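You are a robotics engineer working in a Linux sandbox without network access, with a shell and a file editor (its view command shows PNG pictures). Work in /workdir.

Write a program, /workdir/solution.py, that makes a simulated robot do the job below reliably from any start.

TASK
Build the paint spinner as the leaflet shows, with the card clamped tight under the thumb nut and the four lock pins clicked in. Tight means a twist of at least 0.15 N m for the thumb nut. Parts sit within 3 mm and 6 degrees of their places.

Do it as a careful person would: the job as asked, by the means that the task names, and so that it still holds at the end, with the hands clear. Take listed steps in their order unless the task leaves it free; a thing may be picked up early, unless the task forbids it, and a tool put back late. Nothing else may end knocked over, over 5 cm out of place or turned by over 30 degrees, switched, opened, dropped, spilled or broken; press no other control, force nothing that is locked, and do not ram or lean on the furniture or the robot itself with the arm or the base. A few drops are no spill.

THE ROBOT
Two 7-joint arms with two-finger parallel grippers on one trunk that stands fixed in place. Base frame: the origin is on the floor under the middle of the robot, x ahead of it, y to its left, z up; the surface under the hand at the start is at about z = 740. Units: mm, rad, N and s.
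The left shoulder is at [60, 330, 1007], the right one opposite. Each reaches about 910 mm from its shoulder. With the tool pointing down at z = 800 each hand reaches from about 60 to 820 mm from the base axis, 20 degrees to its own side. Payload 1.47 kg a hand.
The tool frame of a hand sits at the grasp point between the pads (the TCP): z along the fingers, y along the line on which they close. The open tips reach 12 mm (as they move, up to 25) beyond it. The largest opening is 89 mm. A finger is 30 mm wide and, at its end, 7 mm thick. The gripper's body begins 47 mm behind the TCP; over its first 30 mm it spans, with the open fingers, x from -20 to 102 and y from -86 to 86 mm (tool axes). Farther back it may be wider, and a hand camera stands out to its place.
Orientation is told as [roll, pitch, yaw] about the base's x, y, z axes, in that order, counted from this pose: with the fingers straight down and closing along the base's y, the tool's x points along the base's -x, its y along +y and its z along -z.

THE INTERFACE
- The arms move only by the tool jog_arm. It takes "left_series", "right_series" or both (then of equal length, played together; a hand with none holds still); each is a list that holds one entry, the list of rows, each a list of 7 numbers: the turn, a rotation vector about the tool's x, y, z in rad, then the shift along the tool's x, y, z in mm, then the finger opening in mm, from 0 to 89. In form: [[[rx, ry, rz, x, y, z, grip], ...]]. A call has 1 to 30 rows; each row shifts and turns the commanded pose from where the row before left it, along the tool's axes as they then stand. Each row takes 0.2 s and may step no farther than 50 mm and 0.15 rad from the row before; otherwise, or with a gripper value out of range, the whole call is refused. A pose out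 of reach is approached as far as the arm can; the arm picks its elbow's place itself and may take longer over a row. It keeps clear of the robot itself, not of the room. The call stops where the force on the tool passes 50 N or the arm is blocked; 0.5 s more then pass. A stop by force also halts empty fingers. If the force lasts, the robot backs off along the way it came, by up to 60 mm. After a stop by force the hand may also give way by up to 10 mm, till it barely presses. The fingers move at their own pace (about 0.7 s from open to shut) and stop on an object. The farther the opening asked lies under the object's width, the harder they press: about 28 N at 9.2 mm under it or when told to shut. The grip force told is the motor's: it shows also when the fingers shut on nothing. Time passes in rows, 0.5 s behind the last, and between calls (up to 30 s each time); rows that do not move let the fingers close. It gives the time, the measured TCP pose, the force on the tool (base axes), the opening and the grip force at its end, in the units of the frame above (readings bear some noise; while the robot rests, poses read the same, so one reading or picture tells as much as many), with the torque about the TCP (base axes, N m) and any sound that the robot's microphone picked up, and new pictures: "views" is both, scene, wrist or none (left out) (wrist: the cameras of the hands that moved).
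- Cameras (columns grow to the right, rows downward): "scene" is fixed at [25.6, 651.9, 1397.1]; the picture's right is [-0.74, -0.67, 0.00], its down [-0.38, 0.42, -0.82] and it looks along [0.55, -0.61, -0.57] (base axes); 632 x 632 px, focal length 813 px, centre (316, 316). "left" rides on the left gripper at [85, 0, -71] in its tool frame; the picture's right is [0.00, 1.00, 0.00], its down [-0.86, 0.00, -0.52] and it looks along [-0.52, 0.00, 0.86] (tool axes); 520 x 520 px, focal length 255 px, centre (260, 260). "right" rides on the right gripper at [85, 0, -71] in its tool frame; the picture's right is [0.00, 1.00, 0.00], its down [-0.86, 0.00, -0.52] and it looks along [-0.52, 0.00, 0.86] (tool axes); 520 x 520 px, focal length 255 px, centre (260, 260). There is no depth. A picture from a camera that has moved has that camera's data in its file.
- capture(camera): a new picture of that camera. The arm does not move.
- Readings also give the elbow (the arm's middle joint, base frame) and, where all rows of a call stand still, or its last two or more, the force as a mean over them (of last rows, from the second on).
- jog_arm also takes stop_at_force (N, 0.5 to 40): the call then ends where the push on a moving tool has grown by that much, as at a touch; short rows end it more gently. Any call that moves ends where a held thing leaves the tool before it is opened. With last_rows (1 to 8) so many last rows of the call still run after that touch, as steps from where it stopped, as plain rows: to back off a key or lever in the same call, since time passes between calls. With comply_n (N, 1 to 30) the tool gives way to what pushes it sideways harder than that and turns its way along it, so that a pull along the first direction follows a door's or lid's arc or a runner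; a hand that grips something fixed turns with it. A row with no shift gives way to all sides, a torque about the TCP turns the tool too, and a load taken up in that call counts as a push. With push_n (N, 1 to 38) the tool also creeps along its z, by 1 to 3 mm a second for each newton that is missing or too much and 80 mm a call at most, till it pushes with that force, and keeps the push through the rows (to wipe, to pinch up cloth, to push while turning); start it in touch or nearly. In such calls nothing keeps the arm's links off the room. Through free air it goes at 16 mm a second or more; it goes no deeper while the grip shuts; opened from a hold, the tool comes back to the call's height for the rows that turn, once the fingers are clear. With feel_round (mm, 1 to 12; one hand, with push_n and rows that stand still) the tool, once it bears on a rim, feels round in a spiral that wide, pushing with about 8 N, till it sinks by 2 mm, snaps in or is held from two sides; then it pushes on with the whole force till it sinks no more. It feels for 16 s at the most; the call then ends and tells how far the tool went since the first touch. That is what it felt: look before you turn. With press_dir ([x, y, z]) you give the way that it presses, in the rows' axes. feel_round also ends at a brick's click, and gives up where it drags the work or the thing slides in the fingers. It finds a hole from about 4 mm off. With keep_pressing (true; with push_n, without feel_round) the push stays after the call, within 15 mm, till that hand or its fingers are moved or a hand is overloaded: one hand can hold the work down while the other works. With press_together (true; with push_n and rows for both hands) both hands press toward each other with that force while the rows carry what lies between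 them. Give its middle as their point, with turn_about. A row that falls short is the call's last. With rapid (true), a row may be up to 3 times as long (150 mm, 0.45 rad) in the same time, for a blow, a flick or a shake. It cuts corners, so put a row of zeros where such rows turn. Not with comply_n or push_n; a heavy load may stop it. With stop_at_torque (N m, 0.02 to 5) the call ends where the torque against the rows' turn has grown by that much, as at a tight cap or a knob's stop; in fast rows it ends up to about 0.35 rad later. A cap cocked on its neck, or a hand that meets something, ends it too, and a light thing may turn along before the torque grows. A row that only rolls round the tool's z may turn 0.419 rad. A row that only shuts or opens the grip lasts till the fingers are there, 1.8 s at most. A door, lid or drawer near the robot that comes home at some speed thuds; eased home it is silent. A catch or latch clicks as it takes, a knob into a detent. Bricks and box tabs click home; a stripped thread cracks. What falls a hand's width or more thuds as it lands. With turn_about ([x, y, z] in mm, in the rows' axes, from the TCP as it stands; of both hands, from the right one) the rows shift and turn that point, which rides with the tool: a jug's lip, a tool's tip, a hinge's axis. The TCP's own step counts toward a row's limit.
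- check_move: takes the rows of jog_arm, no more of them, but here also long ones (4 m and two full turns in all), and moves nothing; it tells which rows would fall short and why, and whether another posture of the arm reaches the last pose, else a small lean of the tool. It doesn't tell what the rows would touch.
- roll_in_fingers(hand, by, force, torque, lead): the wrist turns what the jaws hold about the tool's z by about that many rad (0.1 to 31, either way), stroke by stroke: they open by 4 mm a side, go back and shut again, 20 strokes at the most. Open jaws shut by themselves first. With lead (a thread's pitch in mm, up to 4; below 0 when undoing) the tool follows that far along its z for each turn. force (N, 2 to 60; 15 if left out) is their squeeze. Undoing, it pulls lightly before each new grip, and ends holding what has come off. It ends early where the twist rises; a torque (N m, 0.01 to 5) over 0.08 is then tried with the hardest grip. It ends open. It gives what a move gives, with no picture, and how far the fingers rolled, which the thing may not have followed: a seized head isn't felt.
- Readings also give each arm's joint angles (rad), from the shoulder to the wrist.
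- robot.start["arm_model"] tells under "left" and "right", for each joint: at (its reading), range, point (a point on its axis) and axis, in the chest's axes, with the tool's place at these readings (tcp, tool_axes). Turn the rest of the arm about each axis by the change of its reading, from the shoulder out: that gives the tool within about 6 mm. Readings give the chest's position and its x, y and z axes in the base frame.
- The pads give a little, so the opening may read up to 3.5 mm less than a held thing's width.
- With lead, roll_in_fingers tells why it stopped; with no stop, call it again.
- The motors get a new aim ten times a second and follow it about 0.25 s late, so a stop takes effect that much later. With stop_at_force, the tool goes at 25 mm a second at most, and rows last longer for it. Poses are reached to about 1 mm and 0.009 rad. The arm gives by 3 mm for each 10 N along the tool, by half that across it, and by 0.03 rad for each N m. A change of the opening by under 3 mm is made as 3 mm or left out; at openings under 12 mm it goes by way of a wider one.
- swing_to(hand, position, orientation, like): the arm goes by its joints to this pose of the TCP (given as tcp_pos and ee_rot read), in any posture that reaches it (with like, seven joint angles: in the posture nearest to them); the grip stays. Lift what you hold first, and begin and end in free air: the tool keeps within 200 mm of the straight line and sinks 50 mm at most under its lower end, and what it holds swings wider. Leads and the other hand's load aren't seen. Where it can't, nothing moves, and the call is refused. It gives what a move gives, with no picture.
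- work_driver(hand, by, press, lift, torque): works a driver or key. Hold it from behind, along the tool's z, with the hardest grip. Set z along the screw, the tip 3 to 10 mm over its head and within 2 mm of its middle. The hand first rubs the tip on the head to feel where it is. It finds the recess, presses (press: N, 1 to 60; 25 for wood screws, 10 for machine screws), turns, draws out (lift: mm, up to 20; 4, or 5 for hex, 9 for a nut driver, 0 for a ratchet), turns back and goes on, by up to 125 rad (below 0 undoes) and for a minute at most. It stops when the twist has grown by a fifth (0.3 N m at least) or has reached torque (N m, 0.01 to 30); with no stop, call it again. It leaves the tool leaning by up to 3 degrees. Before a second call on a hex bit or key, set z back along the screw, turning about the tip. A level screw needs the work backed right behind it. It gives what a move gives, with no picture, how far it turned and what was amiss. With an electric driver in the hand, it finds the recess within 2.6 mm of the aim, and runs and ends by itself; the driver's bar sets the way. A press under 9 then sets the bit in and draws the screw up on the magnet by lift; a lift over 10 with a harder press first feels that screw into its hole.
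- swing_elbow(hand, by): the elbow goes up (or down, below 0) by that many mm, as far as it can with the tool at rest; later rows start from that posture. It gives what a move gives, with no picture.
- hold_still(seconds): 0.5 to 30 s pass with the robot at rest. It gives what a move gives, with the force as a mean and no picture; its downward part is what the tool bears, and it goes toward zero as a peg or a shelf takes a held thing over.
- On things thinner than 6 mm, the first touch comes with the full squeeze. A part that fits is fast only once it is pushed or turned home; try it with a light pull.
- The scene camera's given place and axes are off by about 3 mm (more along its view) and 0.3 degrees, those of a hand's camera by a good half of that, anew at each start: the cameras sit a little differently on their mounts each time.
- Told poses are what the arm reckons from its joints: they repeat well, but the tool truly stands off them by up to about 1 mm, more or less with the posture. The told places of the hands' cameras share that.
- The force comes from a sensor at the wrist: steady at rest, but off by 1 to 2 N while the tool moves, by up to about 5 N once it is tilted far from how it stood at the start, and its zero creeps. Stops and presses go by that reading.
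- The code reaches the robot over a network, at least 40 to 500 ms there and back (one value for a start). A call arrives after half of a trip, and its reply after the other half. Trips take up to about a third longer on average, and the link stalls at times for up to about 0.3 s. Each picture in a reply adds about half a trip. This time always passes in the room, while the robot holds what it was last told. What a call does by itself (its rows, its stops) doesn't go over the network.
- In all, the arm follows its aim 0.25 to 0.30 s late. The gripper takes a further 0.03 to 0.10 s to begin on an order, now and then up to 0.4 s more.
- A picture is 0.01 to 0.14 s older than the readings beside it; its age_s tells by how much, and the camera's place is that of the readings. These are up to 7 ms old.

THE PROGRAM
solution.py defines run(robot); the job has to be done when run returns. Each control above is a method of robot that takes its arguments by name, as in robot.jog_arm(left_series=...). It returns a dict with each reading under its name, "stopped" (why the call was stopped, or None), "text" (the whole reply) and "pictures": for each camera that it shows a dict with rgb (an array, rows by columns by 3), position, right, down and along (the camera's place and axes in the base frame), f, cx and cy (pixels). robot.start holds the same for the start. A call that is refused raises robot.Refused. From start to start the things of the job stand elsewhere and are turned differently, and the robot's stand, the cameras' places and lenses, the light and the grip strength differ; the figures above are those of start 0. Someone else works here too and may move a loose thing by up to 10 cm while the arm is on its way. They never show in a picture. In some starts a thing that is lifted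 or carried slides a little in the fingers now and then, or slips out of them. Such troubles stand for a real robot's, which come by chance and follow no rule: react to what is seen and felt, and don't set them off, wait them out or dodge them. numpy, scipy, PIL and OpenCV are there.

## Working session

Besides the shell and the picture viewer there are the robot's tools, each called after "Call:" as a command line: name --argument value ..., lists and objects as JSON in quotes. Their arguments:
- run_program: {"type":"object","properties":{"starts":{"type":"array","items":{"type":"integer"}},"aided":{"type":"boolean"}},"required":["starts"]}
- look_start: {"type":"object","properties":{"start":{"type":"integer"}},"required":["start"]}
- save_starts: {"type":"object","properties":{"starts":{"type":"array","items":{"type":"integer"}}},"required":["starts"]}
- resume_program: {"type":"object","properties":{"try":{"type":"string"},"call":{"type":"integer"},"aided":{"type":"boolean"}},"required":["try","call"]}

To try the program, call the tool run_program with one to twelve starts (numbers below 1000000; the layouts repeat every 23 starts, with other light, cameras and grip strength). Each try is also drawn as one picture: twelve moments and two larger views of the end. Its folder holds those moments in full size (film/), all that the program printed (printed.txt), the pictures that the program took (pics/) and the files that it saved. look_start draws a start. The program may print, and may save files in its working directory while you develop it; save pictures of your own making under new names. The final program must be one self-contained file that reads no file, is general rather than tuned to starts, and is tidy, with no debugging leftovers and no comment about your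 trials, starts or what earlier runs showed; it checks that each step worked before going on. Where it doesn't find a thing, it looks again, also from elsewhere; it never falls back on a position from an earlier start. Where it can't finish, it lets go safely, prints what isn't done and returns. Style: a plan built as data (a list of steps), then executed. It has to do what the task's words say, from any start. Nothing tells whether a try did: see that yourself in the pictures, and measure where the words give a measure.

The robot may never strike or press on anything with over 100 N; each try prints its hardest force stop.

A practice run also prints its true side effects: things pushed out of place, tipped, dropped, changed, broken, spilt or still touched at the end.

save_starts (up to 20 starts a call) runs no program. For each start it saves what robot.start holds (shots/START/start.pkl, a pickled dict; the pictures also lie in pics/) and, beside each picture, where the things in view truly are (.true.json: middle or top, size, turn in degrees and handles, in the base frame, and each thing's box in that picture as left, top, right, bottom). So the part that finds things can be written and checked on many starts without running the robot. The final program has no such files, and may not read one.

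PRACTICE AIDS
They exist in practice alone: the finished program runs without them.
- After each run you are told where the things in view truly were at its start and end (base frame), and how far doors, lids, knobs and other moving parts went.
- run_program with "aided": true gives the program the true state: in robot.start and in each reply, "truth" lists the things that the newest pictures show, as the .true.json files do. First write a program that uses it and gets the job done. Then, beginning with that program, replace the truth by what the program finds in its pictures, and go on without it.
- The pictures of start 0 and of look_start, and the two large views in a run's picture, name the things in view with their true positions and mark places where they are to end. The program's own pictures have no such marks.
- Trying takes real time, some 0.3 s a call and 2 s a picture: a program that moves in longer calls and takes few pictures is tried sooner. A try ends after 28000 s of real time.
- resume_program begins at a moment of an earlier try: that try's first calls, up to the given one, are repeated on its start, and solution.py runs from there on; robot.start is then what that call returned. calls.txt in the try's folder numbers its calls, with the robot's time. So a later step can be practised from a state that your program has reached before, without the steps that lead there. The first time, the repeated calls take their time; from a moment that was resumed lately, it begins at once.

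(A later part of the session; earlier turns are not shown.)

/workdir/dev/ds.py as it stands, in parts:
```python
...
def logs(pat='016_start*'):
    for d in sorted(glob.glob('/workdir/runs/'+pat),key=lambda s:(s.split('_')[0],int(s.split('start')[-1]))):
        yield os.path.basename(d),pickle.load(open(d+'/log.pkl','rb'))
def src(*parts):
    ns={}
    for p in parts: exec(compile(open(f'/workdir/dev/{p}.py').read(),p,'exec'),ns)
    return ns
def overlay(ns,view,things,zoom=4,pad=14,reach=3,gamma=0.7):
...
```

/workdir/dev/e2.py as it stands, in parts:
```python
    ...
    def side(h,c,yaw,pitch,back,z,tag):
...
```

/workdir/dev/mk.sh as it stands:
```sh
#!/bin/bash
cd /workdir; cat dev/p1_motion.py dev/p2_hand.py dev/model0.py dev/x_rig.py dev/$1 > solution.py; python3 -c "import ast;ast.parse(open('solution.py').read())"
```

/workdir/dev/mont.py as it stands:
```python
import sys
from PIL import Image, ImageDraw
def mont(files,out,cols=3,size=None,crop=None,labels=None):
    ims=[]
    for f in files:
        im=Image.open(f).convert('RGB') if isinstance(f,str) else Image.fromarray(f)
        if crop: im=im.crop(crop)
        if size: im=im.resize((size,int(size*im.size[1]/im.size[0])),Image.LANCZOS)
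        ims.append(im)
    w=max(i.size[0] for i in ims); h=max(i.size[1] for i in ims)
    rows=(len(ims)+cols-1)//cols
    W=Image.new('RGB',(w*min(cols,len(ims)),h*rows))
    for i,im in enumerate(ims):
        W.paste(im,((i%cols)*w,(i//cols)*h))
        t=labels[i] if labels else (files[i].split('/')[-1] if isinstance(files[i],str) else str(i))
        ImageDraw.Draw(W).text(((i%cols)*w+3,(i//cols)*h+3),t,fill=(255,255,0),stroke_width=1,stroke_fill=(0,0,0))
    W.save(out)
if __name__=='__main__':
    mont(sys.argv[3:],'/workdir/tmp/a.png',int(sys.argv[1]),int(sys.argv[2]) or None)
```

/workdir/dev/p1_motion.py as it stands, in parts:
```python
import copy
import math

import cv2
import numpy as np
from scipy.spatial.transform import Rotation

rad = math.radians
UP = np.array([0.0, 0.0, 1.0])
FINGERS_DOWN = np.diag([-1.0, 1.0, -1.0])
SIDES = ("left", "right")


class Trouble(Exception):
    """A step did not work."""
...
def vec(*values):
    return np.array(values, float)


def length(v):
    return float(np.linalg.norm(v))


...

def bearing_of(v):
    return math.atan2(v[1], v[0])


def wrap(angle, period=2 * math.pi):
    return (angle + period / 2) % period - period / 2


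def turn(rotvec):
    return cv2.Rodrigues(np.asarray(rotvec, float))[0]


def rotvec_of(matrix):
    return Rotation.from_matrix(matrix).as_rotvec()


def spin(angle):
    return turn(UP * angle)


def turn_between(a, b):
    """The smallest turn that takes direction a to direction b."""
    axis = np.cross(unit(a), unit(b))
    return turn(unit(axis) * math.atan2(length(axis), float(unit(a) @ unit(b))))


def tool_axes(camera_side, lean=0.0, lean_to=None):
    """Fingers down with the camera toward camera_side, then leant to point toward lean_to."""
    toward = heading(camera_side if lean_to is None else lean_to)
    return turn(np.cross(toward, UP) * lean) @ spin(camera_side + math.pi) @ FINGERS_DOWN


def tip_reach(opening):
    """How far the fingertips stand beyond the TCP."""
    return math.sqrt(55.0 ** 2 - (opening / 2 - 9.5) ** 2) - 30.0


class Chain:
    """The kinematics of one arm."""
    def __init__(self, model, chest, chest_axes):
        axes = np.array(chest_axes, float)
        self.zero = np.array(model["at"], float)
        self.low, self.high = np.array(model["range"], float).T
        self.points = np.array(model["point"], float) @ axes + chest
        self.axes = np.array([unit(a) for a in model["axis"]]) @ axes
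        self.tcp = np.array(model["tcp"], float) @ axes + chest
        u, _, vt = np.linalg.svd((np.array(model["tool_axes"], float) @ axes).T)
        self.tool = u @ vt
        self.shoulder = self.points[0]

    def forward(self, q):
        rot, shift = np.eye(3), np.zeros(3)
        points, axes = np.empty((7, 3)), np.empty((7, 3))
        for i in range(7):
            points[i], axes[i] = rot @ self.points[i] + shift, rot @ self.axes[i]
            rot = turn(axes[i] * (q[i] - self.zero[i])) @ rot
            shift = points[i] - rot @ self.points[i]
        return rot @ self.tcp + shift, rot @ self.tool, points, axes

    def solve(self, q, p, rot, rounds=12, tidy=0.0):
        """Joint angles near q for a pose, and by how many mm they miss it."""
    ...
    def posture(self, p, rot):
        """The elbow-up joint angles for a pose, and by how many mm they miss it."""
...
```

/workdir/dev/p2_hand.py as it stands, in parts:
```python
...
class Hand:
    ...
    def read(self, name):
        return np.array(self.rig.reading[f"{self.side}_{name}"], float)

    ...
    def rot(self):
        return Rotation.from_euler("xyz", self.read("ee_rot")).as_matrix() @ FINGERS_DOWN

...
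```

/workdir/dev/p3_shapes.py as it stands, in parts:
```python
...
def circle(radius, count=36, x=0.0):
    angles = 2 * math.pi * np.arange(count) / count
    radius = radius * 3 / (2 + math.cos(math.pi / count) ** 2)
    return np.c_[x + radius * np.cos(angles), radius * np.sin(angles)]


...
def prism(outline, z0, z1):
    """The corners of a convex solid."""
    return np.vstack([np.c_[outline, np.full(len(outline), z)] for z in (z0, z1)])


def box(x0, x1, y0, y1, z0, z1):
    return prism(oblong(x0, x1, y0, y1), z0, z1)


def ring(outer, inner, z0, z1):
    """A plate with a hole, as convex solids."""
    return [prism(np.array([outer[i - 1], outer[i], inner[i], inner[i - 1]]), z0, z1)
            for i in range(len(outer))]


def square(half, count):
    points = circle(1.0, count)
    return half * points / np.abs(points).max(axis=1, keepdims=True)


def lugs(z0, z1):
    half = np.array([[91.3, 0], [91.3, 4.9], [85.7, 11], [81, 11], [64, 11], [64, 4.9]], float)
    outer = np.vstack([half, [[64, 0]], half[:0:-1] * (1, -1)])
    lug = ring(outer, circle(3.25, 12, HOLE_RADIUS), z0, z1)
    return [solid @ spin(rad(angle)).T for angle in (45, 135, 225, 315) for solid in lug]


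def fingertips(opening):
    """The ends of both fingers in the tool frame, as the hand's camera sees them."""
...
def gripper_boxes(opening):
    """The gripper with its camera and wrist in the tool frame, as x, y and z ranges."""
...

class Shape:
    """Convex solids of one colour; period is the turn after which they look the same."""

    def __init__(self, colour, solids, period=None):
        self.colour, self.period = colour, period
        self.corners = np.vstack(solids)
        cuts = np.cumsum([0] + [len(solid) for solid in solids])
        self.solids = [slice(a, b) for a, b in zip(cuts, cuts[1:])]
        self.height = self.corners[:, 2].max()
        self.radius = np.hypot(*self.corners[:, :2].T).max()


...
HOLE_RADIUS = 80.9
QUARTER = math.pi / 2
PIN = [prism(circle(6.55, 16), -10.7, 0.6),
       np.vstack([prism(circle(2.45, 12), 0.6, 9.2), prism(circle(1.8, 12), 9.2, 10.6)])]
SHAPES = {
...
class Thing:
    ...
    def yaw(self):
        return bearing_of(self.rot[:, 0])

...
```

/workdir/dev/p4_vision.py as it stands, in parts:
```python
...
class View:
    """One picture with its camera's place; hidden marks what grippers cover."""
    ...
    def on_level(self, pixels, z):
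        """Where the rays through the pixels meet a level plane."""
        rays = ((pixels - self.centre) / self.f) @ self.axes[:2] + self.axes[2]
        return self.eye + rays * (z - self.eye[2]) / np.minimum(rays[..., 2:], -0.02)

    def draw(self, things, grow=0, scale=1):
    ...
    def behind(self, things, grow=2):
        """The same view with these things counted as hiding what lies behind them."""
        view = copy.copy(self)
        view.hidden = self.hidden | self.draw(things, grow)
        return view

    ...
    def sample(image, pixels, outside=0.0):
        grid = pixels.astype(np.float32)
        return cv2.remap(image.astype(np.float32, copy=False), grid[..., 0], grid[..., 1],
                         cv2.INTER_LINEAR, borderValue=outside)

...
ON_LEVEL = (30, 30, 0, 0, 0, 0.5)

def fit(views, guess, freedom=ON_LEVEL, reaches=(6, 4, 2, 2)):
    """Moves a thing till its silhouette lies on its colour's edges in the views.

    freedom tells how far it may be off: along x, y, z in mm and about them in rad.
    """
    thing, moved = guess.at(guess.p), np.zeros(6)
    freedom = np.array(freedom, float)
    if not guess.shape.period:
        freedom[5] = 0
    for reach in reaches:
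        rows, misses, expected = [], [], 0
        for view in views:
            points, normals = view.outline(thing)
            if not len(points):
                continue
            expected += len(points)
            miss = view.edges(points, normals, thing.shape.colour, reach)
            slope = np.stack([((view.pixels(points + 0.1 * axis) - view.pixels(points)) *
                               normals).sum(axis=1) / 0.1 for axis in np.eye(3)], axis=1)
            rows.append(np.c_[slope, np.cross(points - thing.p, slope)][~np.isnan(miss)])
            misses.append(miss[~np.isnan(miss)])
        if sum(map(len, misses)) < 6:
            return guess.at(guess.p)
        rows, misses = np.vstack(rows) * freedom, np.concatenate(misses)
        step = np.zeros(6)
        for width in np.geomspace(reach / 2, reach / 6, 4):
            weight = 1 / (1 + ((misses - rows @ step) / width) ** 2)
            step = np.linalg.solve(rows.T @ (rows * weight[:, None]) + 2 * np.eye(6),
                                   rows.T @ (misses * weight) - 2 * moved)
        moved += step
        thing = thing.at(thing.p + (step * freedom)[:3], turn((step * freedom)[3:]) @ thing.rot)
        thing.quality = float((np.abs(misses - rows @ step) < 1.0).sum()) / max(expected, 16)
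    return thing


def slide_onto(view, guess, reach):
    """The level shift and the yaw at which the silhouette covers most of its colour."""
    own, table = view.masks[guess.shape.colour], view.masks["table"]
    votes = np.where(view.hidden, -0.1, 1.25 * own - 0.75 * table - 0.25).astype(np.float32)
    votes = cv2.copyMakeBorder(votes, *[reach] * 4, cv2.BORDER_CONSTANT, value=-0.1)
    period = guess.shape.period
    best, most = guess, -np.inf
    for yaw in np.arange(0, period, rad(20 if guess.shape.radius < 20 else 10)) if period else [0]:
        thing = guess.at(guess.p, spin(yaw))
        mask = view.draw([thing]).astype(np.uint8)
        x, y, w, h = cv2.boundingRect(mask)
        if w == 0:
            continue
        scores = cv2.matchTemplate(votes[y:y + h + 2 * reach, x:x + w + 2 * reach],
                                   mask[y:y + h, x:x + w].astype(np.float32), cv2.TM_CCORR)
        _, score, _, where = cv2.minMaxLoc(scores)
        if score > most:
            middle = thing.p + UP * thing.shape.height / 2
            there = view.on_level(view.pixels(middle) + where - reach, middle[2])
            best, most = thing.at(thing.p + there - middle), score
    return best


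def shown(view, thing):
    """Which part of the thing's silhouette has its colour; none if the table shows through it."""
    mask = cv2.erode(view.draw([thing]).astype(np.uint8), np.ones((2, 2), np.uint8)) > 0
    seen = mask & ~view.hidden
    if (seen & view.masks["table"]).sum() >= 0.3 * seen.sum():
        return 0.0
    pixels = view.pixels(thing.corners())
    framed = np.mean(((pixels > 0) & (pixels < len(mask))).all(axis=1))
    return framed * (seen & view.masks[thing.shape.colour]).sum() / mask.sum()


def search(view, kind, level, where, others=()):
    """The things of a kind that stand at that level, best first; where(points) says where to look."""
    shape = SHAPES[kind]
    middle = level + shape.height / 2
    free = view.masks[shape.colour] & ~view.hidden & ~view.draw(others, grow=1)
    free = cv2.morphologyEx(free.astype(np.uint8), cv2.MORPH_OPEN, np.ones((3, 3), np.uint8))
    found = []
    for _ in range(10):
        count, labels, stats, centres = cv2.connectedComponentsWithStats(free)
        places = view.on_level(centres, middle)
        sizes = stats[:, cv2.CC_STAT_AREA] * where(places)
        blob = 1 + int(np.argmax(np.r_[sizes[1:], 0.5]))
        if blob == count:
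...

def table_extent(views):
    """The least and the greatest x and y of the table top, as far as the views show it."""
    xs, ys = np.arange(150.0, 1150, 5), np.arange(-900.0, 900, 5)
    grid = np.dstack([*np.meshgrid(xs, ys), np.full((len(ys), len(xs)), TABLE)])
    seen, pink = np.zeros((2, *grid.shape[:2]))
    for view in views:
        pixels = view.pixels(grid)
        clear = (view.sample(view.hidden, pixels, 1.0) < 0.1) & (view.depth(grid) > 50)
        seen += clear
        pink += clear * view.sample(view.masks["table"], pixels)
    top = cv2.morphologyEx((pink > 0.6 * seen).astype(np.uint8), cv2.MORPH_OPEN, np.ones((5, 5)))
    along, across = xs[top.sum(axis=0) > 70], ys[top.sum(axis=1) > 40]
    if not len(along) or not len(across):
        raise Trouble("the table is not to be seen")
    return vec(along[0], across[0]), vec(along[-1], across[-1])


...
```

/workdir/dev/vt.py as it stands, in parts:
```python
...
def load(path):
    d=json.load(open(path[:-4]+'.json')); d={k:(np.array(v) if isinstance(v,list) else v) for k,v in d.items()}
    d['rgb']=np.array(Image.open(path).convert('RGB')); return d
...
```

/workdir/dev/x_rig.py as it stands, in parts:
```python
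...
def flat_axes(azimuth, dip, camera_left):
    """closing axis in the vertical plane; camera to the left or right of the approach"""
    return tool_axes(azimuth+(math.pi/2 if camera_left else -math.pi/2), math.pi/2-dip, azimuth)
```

```bash
cd /workdir; cp -r dev dev_old
python3 - <<'E'
import re
p='dev/p1_motion.py'; s=open(p).read()
s=s.replace("import copy\nimport math\n","import copy\nimport functools\nimport itertools\nimport math\nfrom collections import namedtuple\n")
s=s.replace('''        self.shoulder = self.points[0]

''','''        self.shoulder = self.points[0]
        self.span = length(self.points[3] - self.shoulder) + length(self.points[4] - self.points[3])
        self.wrist = (self.points[4] - self.tcp) @ self.tool

    def stretch(self, p, rot):
        """How nearly straight the arm is at a pose: 1 is the end of its reach."""
        x, y, z = (self.shoulder - p) @ rot
        return math.hypot(math.hypot(x, y) - length(self.wrist[:2]), z - self.wrist[2]) / self.span

''')
s=s.replace('''def tip_reach(opening):''','''def flat_axes(toward, dip, camera_sign):
    """Fingers pointing toward a heading, dipped, one above the other; the camera to one side."""
    return tool_axes(toward + camera_sign * QUARTER, QUARTER - dip, toward)


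def tip_reach(opening):''')
s=s.replace('''SIDES = ("left", "right")
''','''QUARTER = math.pi / 2
SIDES = ("left", "right")
''')
s=s.replace('''def spin(angle):''','''def angle_between(rot, other):
    return length(rotvec_of(rot.T @ other))


def spin(angle):''')
s=s.replace('''def bearing_of(v):''','''def level_part(v):
    return vec(v[0], v[1], 0.0)


def azimuth_of(v):''').replace('bearing_of','azimuth_of')
open(p,'w').write(s)

p='dev/p3_shapes.py'; s=open(p).read()
i=s.index('class Shape:')
s=s[:i]+'''@functools.lru_cache(maxsize=None)
def gripper_points(opening):
    """Points all over the gripper's surface, in the tool frame."""
    faces = []
    for ranges in gripper_boxes(opening):
        ticks = [np.linspace(a, b, math.ceil((b - a) / 6) + 1) for a, b in ranges.reshape(3, 2)]
        grid = np.stack(np.meshgrid(*ticks), axis=-1)
        outside = np.ones(grid.shape[:3], bool)
        outside[1:-1, 1:-1, 1:-1] = False
        faces.append(grid[outside])
    return np.vstack(faces)


class Shape:
    """Convex solids of one colour; period is the turn after which they look the same.

    more are further solids that take up room but don't show in that colour.
    """

    def __init__(self, colour, solids, period=None, more=()):
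        self.colour, self.period = colour, period
        self.corners = np.vstack(solids)
        cuts = np.cumsum([0] + [len(solid) for solid in solids])
        self.solids = [slice(a, b) for a, b in zip(cuts, cuts[1:])]
        self.top = self.corners[:, 2].max()
        self.middle = (self.corners[:, 2].min() + self.top) / 2
        self.radius = np.hypot(*self.corners[:, :2].T).max()
        self.whole = Shape(colour, [*solids, *more]) if more else self


TABLE = 740.0
HOLE_RADIUS = 80.9
PIN_HEAD, PIN_SHANK = 11.3, 10.0
LYING = turn(vec(0, QUARTER, 0)).T
SPINDLE = prism(circle(3.5, 12), 34, 56)
SHAPES = {
    "leaflet": Shape("pale", [np.vstack([box(-96, -94, -210, 210, 0, 1),
                                         box(38, 40, -210, 210, 264, 265)])], 2 * math.pi,
                     [box(-97 + 9.6 * i, 97, -210, 210, 0, 19 * (i + 1)) for i in range(14)]),
    "tub": Shape("teal", ring(circle(66.05, 48), circle(63, 48), 0, 30) + lugs(24, 30) +
                 ring(circle(65, 24), square(19, 24), 0, 4.5), QUARTER),
    "collar": Shape("yellow", ring(circle(66.2, 48), circle(62.8, 48), 5.5, 38.7) + lugs(5.5, 9.3) +
                    ring(circle(63, 48), circle(59.6, 48), 0, 7), QUARTER),
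    "card": Shape("white", ring(circle(51.5), circle(6.3), 0, 1.2)),
    "base": Shape("pale", [np.vstack([prism(circle(59.6), 13, 13.2), prism(circle(50.3), 14, 22)]),
                           prism(circle(18, 12), 22, 34)],
                  more=[prism(circle(60), 0, 13), box(-18, 18, -18, 18, 22, 34), SPINDLE]),
    "platter": Shape("black", [prism(circle(49.6), 14.6, 16.6)],
                     more=[prism(circle(10, 12), 0, 15), prism(circle(6, 12), 16, 34)]),
    "pin holder": Shape("wood", [box(-72.3, 72.3, -19.5, 19.5, 0, 16)], math.pi),
    "platter rest": Shape("wood", [prism(circle(34.6), 0, 8.2), prism(circle(3, 8), 8, 18)]),
    "card rest": Shape("wood", [prism(circle(39), 0, 18)]),
    "nut": Shape("red", [prism(circle(15.8, 24), 0.5, 14.5)]),
    "pin": Shape("blue", [prism(circle(6.55, 16), -PIN_HEAD, 0) @ LYING,
                          np.vstack([prism(circle(2.45, 12), 0, 8.6),
                                     prism(circle(1.8, 12), 8.6, PIN_SHANK)]) @ LYING], 2 * math.pi),
    "bearing": Shape("pale", ring(circle(11.7, 24), circle(4.3, 24), 9.5, 10),
                     more=[prism(circle(12, 24), 0, 10)]),
    "boss": Shape("pale", [box(-18, 18, -18, 18, 27, 34)], QUARTER),
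}


class Thing:
    """A shape at a pose; p is the middle of its foot, or of a pin's shoulder."""

    def __init__(self, kind, p, rot=None, shape=None):
        self.kind, self.shape = kind, shape or SHAPES[kind]
        self.p = np.array(p, float)
        self.rot = np.eye(3) if rot is None else rot
        self.quality = 0.0

    @property
    def yaw(self):
        return azimuth_of(self.rot[:, 0])

    @property
    def tilt(self):
        return math.acos(min(1.0, self.rot[2, 2]))

    def at(self, p, rot=None):
        return Thing(self.kind, p, self.rot if rot is None else rot, self.shape)

    def whole(self):
        return Thing(self.kind, self.p, self.rot, self.shape.whole)

    def corners(self):
        return self.shape.corners @ self.rot.T + self.p

    def distance(self, p):
        return length((self.p - p)[:2])


def gripper_at(p, rot, opening, own=False):
    """A gripper as a thing that hides others; its own camera sees only the fingers."""
    boxes = gripper_boxes(opening)[:10 if own else None]
    return Thing("gripper", p, rot, Shape("dark", [box(*ranges) for ranges in boxes]))
'''
open(p,'w').write(s)

p='dev/p4_vision.py'; s=open(p).read()
s=s.replace("view.hidden = self.hidden | self.draw(things, grow)","view.hidden = self.hidden | self.draw([thing.whole() for thing in things], grow)")
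s=s.replace('''def fit(views, guess, freedom=ON_LEVEL, reaches=(6, 4, 2, 2)):''','''def fit(views, guess, freedom=ON_LEVEL, reaches=(6, 4, 2, 2), frame=np.eye(3)):''')
s=s.replace("freedom tells how far it may be off: along x, y, z in mm and about them in rad.","freedom tells how far it may be off: along the frame's axes in mm and about them in rad.")
s=s.replace('''    freedom = np.array(freedom, float)
    if not guess.shape.period:
        freedom[5] = 0
''','''    ways = np.kron(np.eye(2), frame) * freedom
    if not guess.shape.period:
        ways[3:] -= np.outer(guess.rot[:, 2], guess.rot[:, 2] @ ways[3:])
''')
s=s.replace("np.vstack(rows) * freedom,","np.vstack(rows) @ ways,")
s=s.replace("thing.at(thing.p + (step * freedom)[:3], turn((step * freedom)[3:]) @ thing.rot)","thing.at(thing.p + ways[:3] @ step, turn(ways[3:] @ step) @ thing.rot)")
i=s.index('def slide_onto'); j=s.index('def shown')
s=s[:i]+'''def slide_onto(view, guess, reach):
    """The level shift and the yaw at which the silhouette covers most of its colour."""
    own, table = view.masks[guess.shape.colour], view.masks["table"]
    votes = np.where(view.hidden, -0.1, 1.25 * own - 0.75 * table - 0.25).astype(np.float32)
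    votes = np.pad(votes, 2 * reach, constant_values=-0.1)
    wide = copy.copy(view)
    wide.centre, wide.hidden = view.centre + reach, np.pad(view.hidden, reach)
    period = guess.shape.period
    best, most = guess, -np.inf
    for yaw in np.arange(0, period, rad(20 if guess.shape.radius < 20 else 10)) if period else [0]:
        thing = guess.at(guess.p, spin(wrap(yaw, period or 1.0)) @ guess.rot)
        mask = wide.draw([thing]).astype(np.uint8)
        x, y, w, h = cv2.boundingRect(mask)
        if w == 0:
            continue
        scores = cv2.matchTemplate(votes[y:y + h + 2 * reach, x:x + w + 2 * reach],
                                   mask[y:y + h, x:x + w].astype(np.float32), cv2.TM_CCORR)
        _, score, _, where = cv2.minMaxLoc(scores)
        if score > most:
            middle = thing.p + UP * thing.shape.middle
            there = view.on_level(view.pixels(middle) + where - reach, middle[2])
            best, most = thing.at(thing.p + there - middle), score
    return best


'''+s[j:]
s=s.replace("middle = level + shape.height / 2","middle = level + shape.middle")
s=s.replace("free = view.masks[shape.colour] & ~view.hidden & ~view.draw(others, grow=1)","free = view.masks[shape.colour] & ~view.behind(others, grow=1).hidden")
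s=s.replace('''def table_extent(views):''','''def boss_yaw(view, base):
    """Which way the base's square boss is turned, from the edges on and round its top."""
    ticks = np.arange(-27.0, 27.1, 0.5)
    xs, ys = np.meshgrid(ticks, ticks)
    pixels = view.pixels(np.dstack([xs, ys, np.full_like(xs, 34.0)]) + base.p)
    spindle = Thing("spindle", base.p, shape=Shape("pale", [SPINDLE]))
    clear = view.sample(view.behind([spindle], grow=4).hidden, pixels, 1.0) == 0
    grey = cv2.GaussianBlur(view.sample(view.rgb.mean(axis=2), pixels), (0, 0), 1.5)
    along_y, along_x = np.gradient(grey)
    slopes = (along_x + 1j * along_y)[clear & (np.hypot(xs, ys) < 27) & (np.hypot(xs, ys) > 13)]
    return float(np.angle((slopes ** 4 / (np.abs(slopes) ** 2 + 1e-6)).sum())) / 4


def table_extent(views):''')
open(p,'w').write(s)
E
cat > dev/t_boss.py <<'E'
from ds import *
ns=src('p1_motion','p3_shapes','p4_vision'); globals().update(ns)
from mont import mont
MOUNT=vec(85.1,0,-71.4); a=math.asin(0.5172); CAM=np.array([[0,1,0],[-math.cos(a),0,-math.sin(a)],[-math.sin(a),0,math.cos(a)]])
def mkview(r,h,off):
    c=r['pictures'][h]; A=np.array([c['right'],c['down'],c['along']]); R=A.T@CAM; p=np.array(c['position'])-R@MOUNT
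    v=View(c,p+R@(MOUNT+off),A); v.hidden[435:]=True; return v.behind([gripper_at(p,R,r['hands'][h][2],True)],3)
ims=[]
for name,L in logs():
    for tag,c,r in L[4:]:
        if tag!='spinner base': continue
        v=mkview(r,c,vec(0,0,0)); t=[t for t in r['truth'] if t['name']==tag][0]
        th=fit([v],Thing('base',[*t['centre'][:2],740]),reaches=(10,6,3,2))
        y=boss_yaw(v,th); print(name,round(math.degrees(wrap(y-rad(t['yaw']),QUARTER)),1),end=' | ')
        ims.append(overlay(ns,v,[Thing('boss',th.p,spin(y))],200,pad=25))
mont(ims,'/workdir/tmp/a.png',6)
E
cd dev; python3 t_boss.py
python3 - <<'E'
import json,glob
for s in range(23):
    T={}
    for f in glob.glob(f'/workdir/shots/{s}/pics/*.true.json'):
        for t in json.load(open(f))['things']: T.setdefault(t['name'],set()).add((int(t['centre'][0]),int(t['centre'][1])))
    print(s,' '.join(n.split()[-1][:4]+str(sorted(T.get(n,[]))).replace(' ','').replace('[','').replace(']','') for n in ('pin holder','spinner base','spin card','splash collar')))
E
```

```text
016_start0 0.6 | 016_start1 0.6 | 016_start2 0.9 | 016_start3 -0.5 | 016_start4 -0.7 | 016_start5 -0.8 | 016_start6 0.9 | 016_start7 -0.3 | 016_start8 0.3 | 016_start9 0.6 | 016_start10 -0.0 | 016_start11 0.2 | 0 hold(505,-50) base(703,-13) card(536,-204) coll(743,-207)
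1 hold(505,-100) base(663,-125) card(511,-272) coll(726,-357)
2 hold(505,-50) base(683,-37) card(494,-241) coll(577,-412)
3 hold(455,50) base(607,115) card(475,-138) coll(658,-142)
4 hold base(732,-47) card(494,-178) coll(742,-245)
5 hold(455,-50) base(596,-44) card(421,-261) coll(624,-287)
6 hold(505,-50) base(657,-23) card(509,-241) coll(681,-304)
7 hold(455,100) base(602,65) card(457,-68) coll(612,-118)
8 hold(555,50) base(660,29) card(523,-137) coll(793,-130)
9 hold(455,-50) base(630,-44) card(438,-212) coll(548,-497)
10 hold(505,0) base(610,-17) card(574,-212) coll(751,-235)
11 hold(505,50) base(638,26) card(564,-192) coll(742,-267)
12 hold(455,-100) base(559,-119) card(401,-283) coll(617,-288)
13 hold(555,0) base(682,9) card(555,-175) coll(717,-211)
14 hold(555,0) base(710,106) card(514,-203) coll(737,-74)
15 hold(505,50) base(717,76) card(516,-112) coll(669,-108)
16 hold(505,100) base(691,154) card(490,-67) coll(686,-32)
17 hold(555,100) base(716,47) card(551,-66) coll(834,-149)
18 hold(555,50) base(760,75) card(555,-125) coll(758,-175)
19 hold base(733,91) card(692,-110) coll(845,-158)
20 hold(555,0) base(704,15) card(601,-161) coll(771,-277)
21 hold(455,-50) base(611,-34) card(455,-211) coll(651,-329)
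22 hold(505,50) base(662,-3) card(465,-90) coll(750,-204)
```

View /workdir/tmp/a.png

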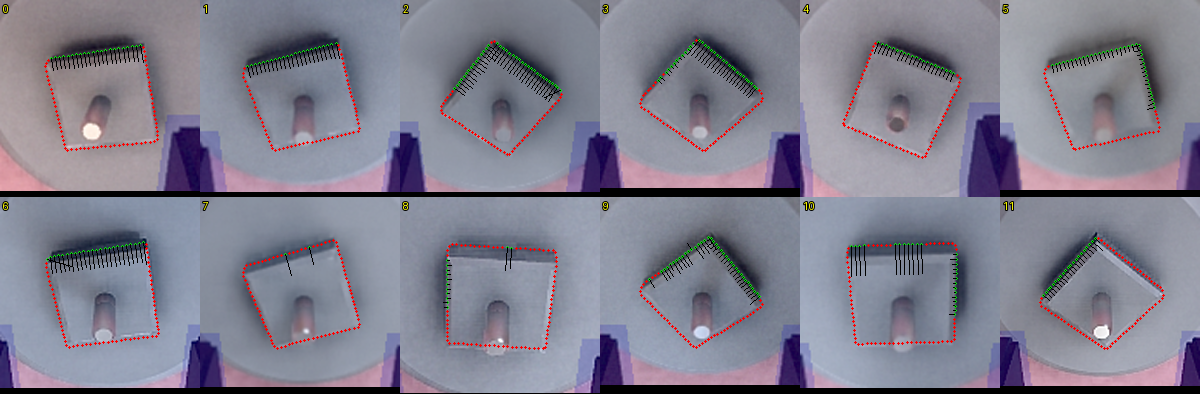

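```bash
cd /workdir; cat > dev/p2_hand.py <<'E'


# ---------------------------------------------------------------- the robot

class Rig:
    """The robot with its newest readings."""

    def __init__(self, robot):
        self.robot, self.reading = robot, dict(robot.start)
        self.hands = [Hand(self, side) for side in SIDES]

    def call(self, name, **arguments):
        try:
            reply = getattr(self.robot, name)(**arguments)
        except self.robot.Refused as refusal:
            raise Trouble(f"{name} was refused: {refusal}") from refusal
        self.reading.update(reply)
        return reply


class Hand:
    """One arm with its gripper and camera; load is what it holds, in the tool frame."""

    def __init__(self, rig, side):
        self.rig, self.side = rig, side
        self.outward = 1.0 if side == "left" else -1.0
        start = rig.reading
        self.chain = Chain(start["arm_model"][side], np.array(start["chest position"]),
                           start["chest axes"])
        self.mount = (np.array(start["pictures"][side]["position"]) - self.p) @ self.rot
        self.grip, self.load, self.load_width = WIDE_OPEN, None, 0.0
        self.take_over()

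    def read(self, name):
        return np.array(self.rig.reading[f"{self.side}_{name}"], float)

    @property
    def other(self):
        return self.rig.hands[1 - SIDES.index(self.side)]

    @property
    def p(self):
        return self.read("tcp_pos")

    @property
    def rot(self):
        return Rotation.from_euler("xyz", self.read("ee_rot")).as_matrix() @ FINGERS_DOWN

    @property
    def joints(self):
        return self.read("joint angles")

    @property
    def opening(self):
        return float(self.read("grip_width"))

    def is_at(self, p, rot, within=4.0):
        return length(self.p - p) < within and angle_between(self.rot, rot) < within / 100

    def take_over(self):
        """Goes on from the measured pose instead of the commanded one."""
        self.aim, self.aim_rot = self.p, self.rot

    def hold(self, thing):
        self.load = thing.at((thing.p - self.p) @ self.rot, self.rot.T @ thing.rot)

    def held(self):
        return self.load.at(self.p + self.rot @ self.load.p, self.rot @ self.load.rot)

    def pose_for(self, goal):
        """The pose that puts the load where the goal is."""
        rot = goal.rot @ self.load.rot.T
        return goal.p - rot @ self.load.p, rot

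    def route(self, stops, pace=35.0):
        """Poses for rows through the stops, rolling the way round that the last joint allows."""
        poses, start, q = [], (self.aim, self.aim_rot), self.joints
        for stop in stops:
            best = None
            for long_way in (False, True):
                leg = poses_between(start, stop, pace, long_way)
                end, over = q, 0.0
                for pose in leg[::-3][::-1]:
                    end = self.chain.solve(end, *pose, rounds=5)[0]
                    over = max(over, abs(end[6]) - self.chain.high[6])
                if best is None or over < best[0]:
                    best = over, leg, end
                if over < 0.02 or angle_between(start[1], stop[1]) < 0.2:
                    break
            poses += best[1]
            start, q = stop, best[2]
        return poses

    def rows_for(self, poses):
        rows, p0, rot0 = [], self.aim, self.aim_rot
        for p1, rot1 in poses:
            rows.append([float(v) for v in (*rotvec_of(rot0.T @ rot1), *((p1 - p0) @ rot0), self.grip)])
            p0, rot0 = p1, rot1
        return rows

    def jog(self, rows, **options):
        return self.rig.call("jog_arm", **{self.side + "_series": [rows]}, **options)

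    def play(self, poses, **options):
        """Runs through the poses; tells why it stopped, if it did."""
        while poses:
            part, poses = poses[:30], poses[30:]
            stopped = self.jog(self.rows_for(part), **options)["stopped"]
            self.aim, self.aim_rot = part[-1]
            if stopped or not self.is_at(*part[-1], within=9) or "push_n" in options:
                self.take_over()
                if stopped:
                    return stopped
                if poses:
                    poses = poses_between((self.aim, self.aim_rot), poses[0], 35.0) + poses[1:]
        return None

    def move(self, p, rot=None, pace=35.0, **options):
        stop = (np.array(p, float), self.aim_rot if rot is None else rot)
        return self.play(self.route([stop], pace), **options)

    def shift(self, step, pace=20.0, **options):
        return self.move(self.aim + step, pace=pace, **options)

    def roll(self, angle, sink=0.0, step=0.4, **options):
        """Turns about the tool's axis and moves along it."""
        count = math.ceil(abs(angle) / step)
        return self.play([(self.aim + self.aim_rot[:, 2] * sink * t, self.aim_rot @ spin(angle * t))
                          for t in np.arange(1, count + 1) / count], **options)

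    def settle(self, p, rot, within=0.3):
        """Brings the measured pose onto the wanted one by small corrections."""
        self.move(p, rot, pace=12.0)
        for _ in range(5):
            miss, twist = p - self.p, rotvec_of(rot @ self.rot.T)
            if length(miss[:2]) < within and abs(miss[2]) < 2 * within and length(twist) < 0.005:
                return
            if length(miss) > 6:
                raise Trouble(f"the {self.side} hand can't reach its pose")
            self.move(self.aim + 0.7 * miss, turn(0.7 * twist) @ self.aim_rot)

    def swing(self, p, rot):
        """Goes to a pose by the joints, into the elbow-up posture."""
        angles = Rotation.from_matrix(rot @ FINGERS_DOWN).as_euler("xyz")
        self.rig.call("swing_to", hand=self.side, position=p.tolist(), orientation=angles.tolist(),
                      like=self.chain.posture(p, rot)[0].tolist())
        self.take_over()

    def set_grip(self, opening):
        self.grip = float(opening)
        self.jog([[0.0] * 6 + [self.grip]])
        return self.opening

    def rest(self, seconds=0.5):
        """Waits; gives the mean force on the tool."""
        self.rig.call("hold_still", seconds=seconds)
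        return self.read("force")

    def picture(self):
        self.rest()
        picture = self.rig.call("capture", camera=self.side)["pictures"][self.side]
        return picture, np.array([picture[name] for name in ("right", "down", "along")], float)

    def look(self):
        picture, axes = self.picture()
        view = View(picture, self.p + self.rot @ self.mount, axes)
        view.hidden[435:] = True
        return view.behind([gripper_at(self.p, self.rot, self.opening, own=True)], grow=3)

    def align_camera(self, poses):
        """Finds where the camera truly sits from where it sees the open fingertips."""
        views = []
        for pose in poses:
            self.move(*pose)
            picture, axes = self.picture()
            views.append(View(picture, self.mount, axes @ self.rot))
            views[-1].hidden[372:] = True
        tips = Thing("fingertips", np.zeros(3), shape=Shape("dark", fingertips(self.opening)))
        tips = fit(views, tips, (2, 2, 2, 0, 0, 0), (12, 6, 3, 2))
        if tips.quality < 0.3:
            raise Trouble(f"the {self.side} camera doesn't show its fingertips")
        self.mount = self.mount - tips.p
E
python3 - <<'E'
p='/workdir/dev/p1_motion.py'; s=open(p).read()
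s=s.replace('''def tool_axes(''','''def poses_between(start, stop, pace, long_way=False):
    """Even steps from one pose to another, the turn split into a lean and a roll."""
    (p0, rot0), (p1, rot1) = start, stop
    lean = rotvec_of(turn_between(rot0[:, 2], rot1[:, 2]))
    roll = rotvec_of((turn(lean) @ rot0).T @ rot1)[2]
    roll -= long_way * math.copysign(2 * math.pi, roll)
    count = max(1, math.ceil(max(length(p1 - p0) / pace, math.hypot(length(lean), roll) / 0.13)))
    return [(p0 + (p1 - p0) * t, turn(lean * t) @ rot0 @ spin(roll * t))
            for t in np.arange(1, count + 1) / count]


def tool_axes(''')
s=s.replace('''SIDES = ("left", "right")
''','''SIDES = ("left", "right")
WIDE_OPEN = 89.0
''')
open(p,'w').write(s)
E
cat > dev/p5_bench.py <<'E'


# ---------------------------------------------------------------- the table and what is on it

COUNTS = {"tub": 1, "collar": 1, "base": 1, "card": 1, "platter": 1, "pin holder": 1,
          "platter rest": 1, "nut": 1, "pin": 4, "bearing": 1}
MOVABLE = ("base", "tub", "bearing", "platter", "nut", "collar", "pin")
LEVELS = {"card": 18.0, "pin": 6.6}
MAY_LEAN = (12, 12, 6, 0.06, 0.06, 0.5)


def level_of(kind):
    return TABLE + LEVELS.get(kind, 0.0)


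class Relief:
    """The heights of things on a grid over the table, widened by several margins."""

    CELL, CORNER, SIZE = 2.0, vec(100, -1000), (1000, 550)
    MARGINS = (16, 10, 6, 3)

    def __init__(self, things, limits):
        self.heights = np.full(self.SIZE, np.inf, np.float32)
        (x0, y0), (x1, y1) = self.cells(np.array(limits))
        self.heights[y0:y1, x0:x1] = TABLE + 0.4
        solids = []
        for thing in things:
            corners = thing.whole().corners()
            solids += [corners[solid] for solid in thing.shape.whole.solids]
        for solid in sorted(solids, key=lambda solid: solid[:, 2].max()):
            cv2.fillConvexPoly(self.heights, cv2.convexHull(self.cells(solid)), solid[:, 2].max() + 2)
        self.widened = {margin: cv2.dilate(self.heights, cv2.getStructuringElement(
            cv2.MORPH_ELLIPSE, (2 * (margin // 2) + 1,) * 2)) for margin in self.MARGINS}

    def cells(self, points):
        cells = np.round((points[..., :2] - self.CORNER) / self.CELL).astype(np.int32)
        return np.clip(cells, 0, (self.SIZE[1] - 1, self.SIZE[0] - 1)).astype(np.int32)

    def room(self, points):
        """The widest margin that the points keep from everything; 0 if they keep none."""
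        x, y = self.cells(points).T
        return next((margin for margin in self.MARGINS
                     if (points[:, 2] > self.widened[margin][y, x]).all()), 0)


class Bench:
    """What is known of the table: things lie about on it, built is the spinner so far."""

    def __init__(self, hands):
        self.hands = hands
        self.things, self.built = [], []
        self.low, self.high = vec(300, -600), vec(1000, 600)

    def on_table(self, points):
        return ((points[..., :2] > self.low) & (points[..., :2] < self.high)).all(axis=-1)

    def of(self, kind):
        return [thing for thing in self.things if thing.kind == kind]

    def part(self, kind):
        return next((thing for thing in self.built if thing.kind == kind), None)

    def all(self, but=()):
        return [thing for thing in self.things + self.built if thing not in but]

    def loads(self):
        return [hand.held() for hand in self.hands if hand.load]

    def lacking(self, kind):
        return COUNTS[kind] - sum(thing.kind == kind for thing in self.all() + self.loads())

    def relief(self, things=None):
        limits = (Relief.CORNER[0], self.low[1] - 110), (self.high[0], self.high[1] + 110)
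        return Relief(self.all() if things is None else things, limits)

    def review(self, views):
        """Forgets the things in whose place the table shows, and searches for those it lacks."""
        views = [view.behind(self.loads()) for view in views]
        self.things = [thing for thing in self.things if thing.kind not in COUNTS
                       or not any(is_gone(view, thing) for view in views)]
        for kind in filter(self.lacking, COUNTS):
            found = [(thing, view) for view in views
                     for thing in search(view, kind, level_of(kind), self.on_table, self.all())]
            for thing, view in sorted(found, key=lambda pair: -pair[0].quality):
                if self.lacking(kind) > 0 and all(thing.distance(t.p) > 12 for t in self.of(kind)):
                    self.things.append(thing)
                    if kind == "platter":
                        self.measure(view, thing)
                    if kind == "card" and not self.of("card rest"):
                        self.things.append(Thing("card rest", vec(*thing.p[:2], TABLE)))

    def measure(self, view, thing):
        """Corrects a thing's pose from a view; tells whether the view shows it there."""
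        neighbours = [other for other in self.all(but=[thing])
                      if other.whole().corners()[:, 2].max() > thing.corners()[:, 2].max() + 2]
        view = view.behind(neighbours + self.loads())
        freedom = MAY_LEAN if thing.kind == "platter" else ON_LEVEL
        fits = [fit([view], guess, freedom, (8, 5, 3, 2, 2))
                for guess in (thing, slide_onto(view, thing, 20))]
        best = max(fits, key=lambda found: found.quality * shown(view, found))
        if best.quality < 0.4 or shown(view, best) < 0.2:
            return False
        thing.p, thing.rot = best.p, best.rot
        if thing.kind == "platter" and thing.tilt < rad(2.5):
            foot = min((TABLE, TABLE + 8), key=lambda z: abs(z - thing.p[2]))
            if abs(foot - thing.p[2]) < 4:
                best = fit([view], Thing("platter", vec(*thing.p[:2], foot)), reaches=(6, 3, 2))
                thing.p, thing.rot = best.p, best.rot
        if thing.kind == "base":
            thing.rot = spin(boss_yaw(view, thing))
        return True

    def measure_around(self, view, p):
        for thing in self.things:
            if thing.kind in COUNTS and thing.distance(p) < 80 + thing.shape.radius:
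                pixels = view.pixels(thing.corners())
                if (view.sample(view.hidden, pixels[None], 1.0) < 0.5).mean() > 0.7:
                    self.measure(view, thing)

    def follow_spinner(self, view):
        """Corrects the spinner's place from a view; tells whether the view shows it there."""
        known = self.part("collar") or self.part("tub") or self.part("base")
        view = view.behind(self.loads())
        seen = fit([view], known, reaches=(8, 5, 3, 2, 2))
        if seen.quality < 0.4:
            seen = next(iter(search(view, known.kind, known.p[2], self.on_table, self.things)), None)
            if seen is None:
                return False
        if known.kind == "base" and seen.distance(known.p) > 3:
            seen.rot = spin(boss_yaw(view, seen))
        twist, old = spin(wrap(seen.yaw - known.yaw, QUARTER)), known.p
        for thing in self.built:
            thing.p, thing.rot = seen.p + twist @ (thing.p - old), twist @ thing.rot
        return True

    def free_spots(self, radius, keep_free):
        """Places with room for a thing, each with how far it is from all else."""
        relief = self.relief(self.all() + keep_free)
        x, y = np.meshgrid(*(np.arange(size) * relief.CELL for size in relief.SIZE[::-1]))
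        places = np.dstack([x, y]) + relief.CORNER
        free = (relief.heights < TABLE + 1) & self.on_table(places - 15) & self.on_table(places + 15)
        room = cv2.distanceTransform(free.astype(np.uint8), cv2.DIST_L2, 5) * relief.CELL - radius
        places, room = places[::8, ::8], room[::8, ::8]
        return zip(places[room > 12], room[room > 12])
E
python3 - <<'E'
p='/workdir/dev/p4_vision.py'; s=open(p).read()
s=s.replace('''def search(''','''def is_gone(view, thing):
    """Whether the table shows where a thing should be."""
    pixels = view.pixels(thing.corners())
    if (view.sample(view.hidden, pixels[None], 1.0) < 0.5).mean() < 0.6:
        return False
    around = view.draw([thing], grow=3) & ~view.hidden
    seen = view.draw([thing]) & around
    return (view.masks["table"][seen].sum() > 0.7 * seen.sum() > 10 and
            view.masks[thing.shape.colour][around].sum() < 0.2 * seen.sum())


def search(''')
open(p,'w').write(s)
E
```

```text
(no output)
```

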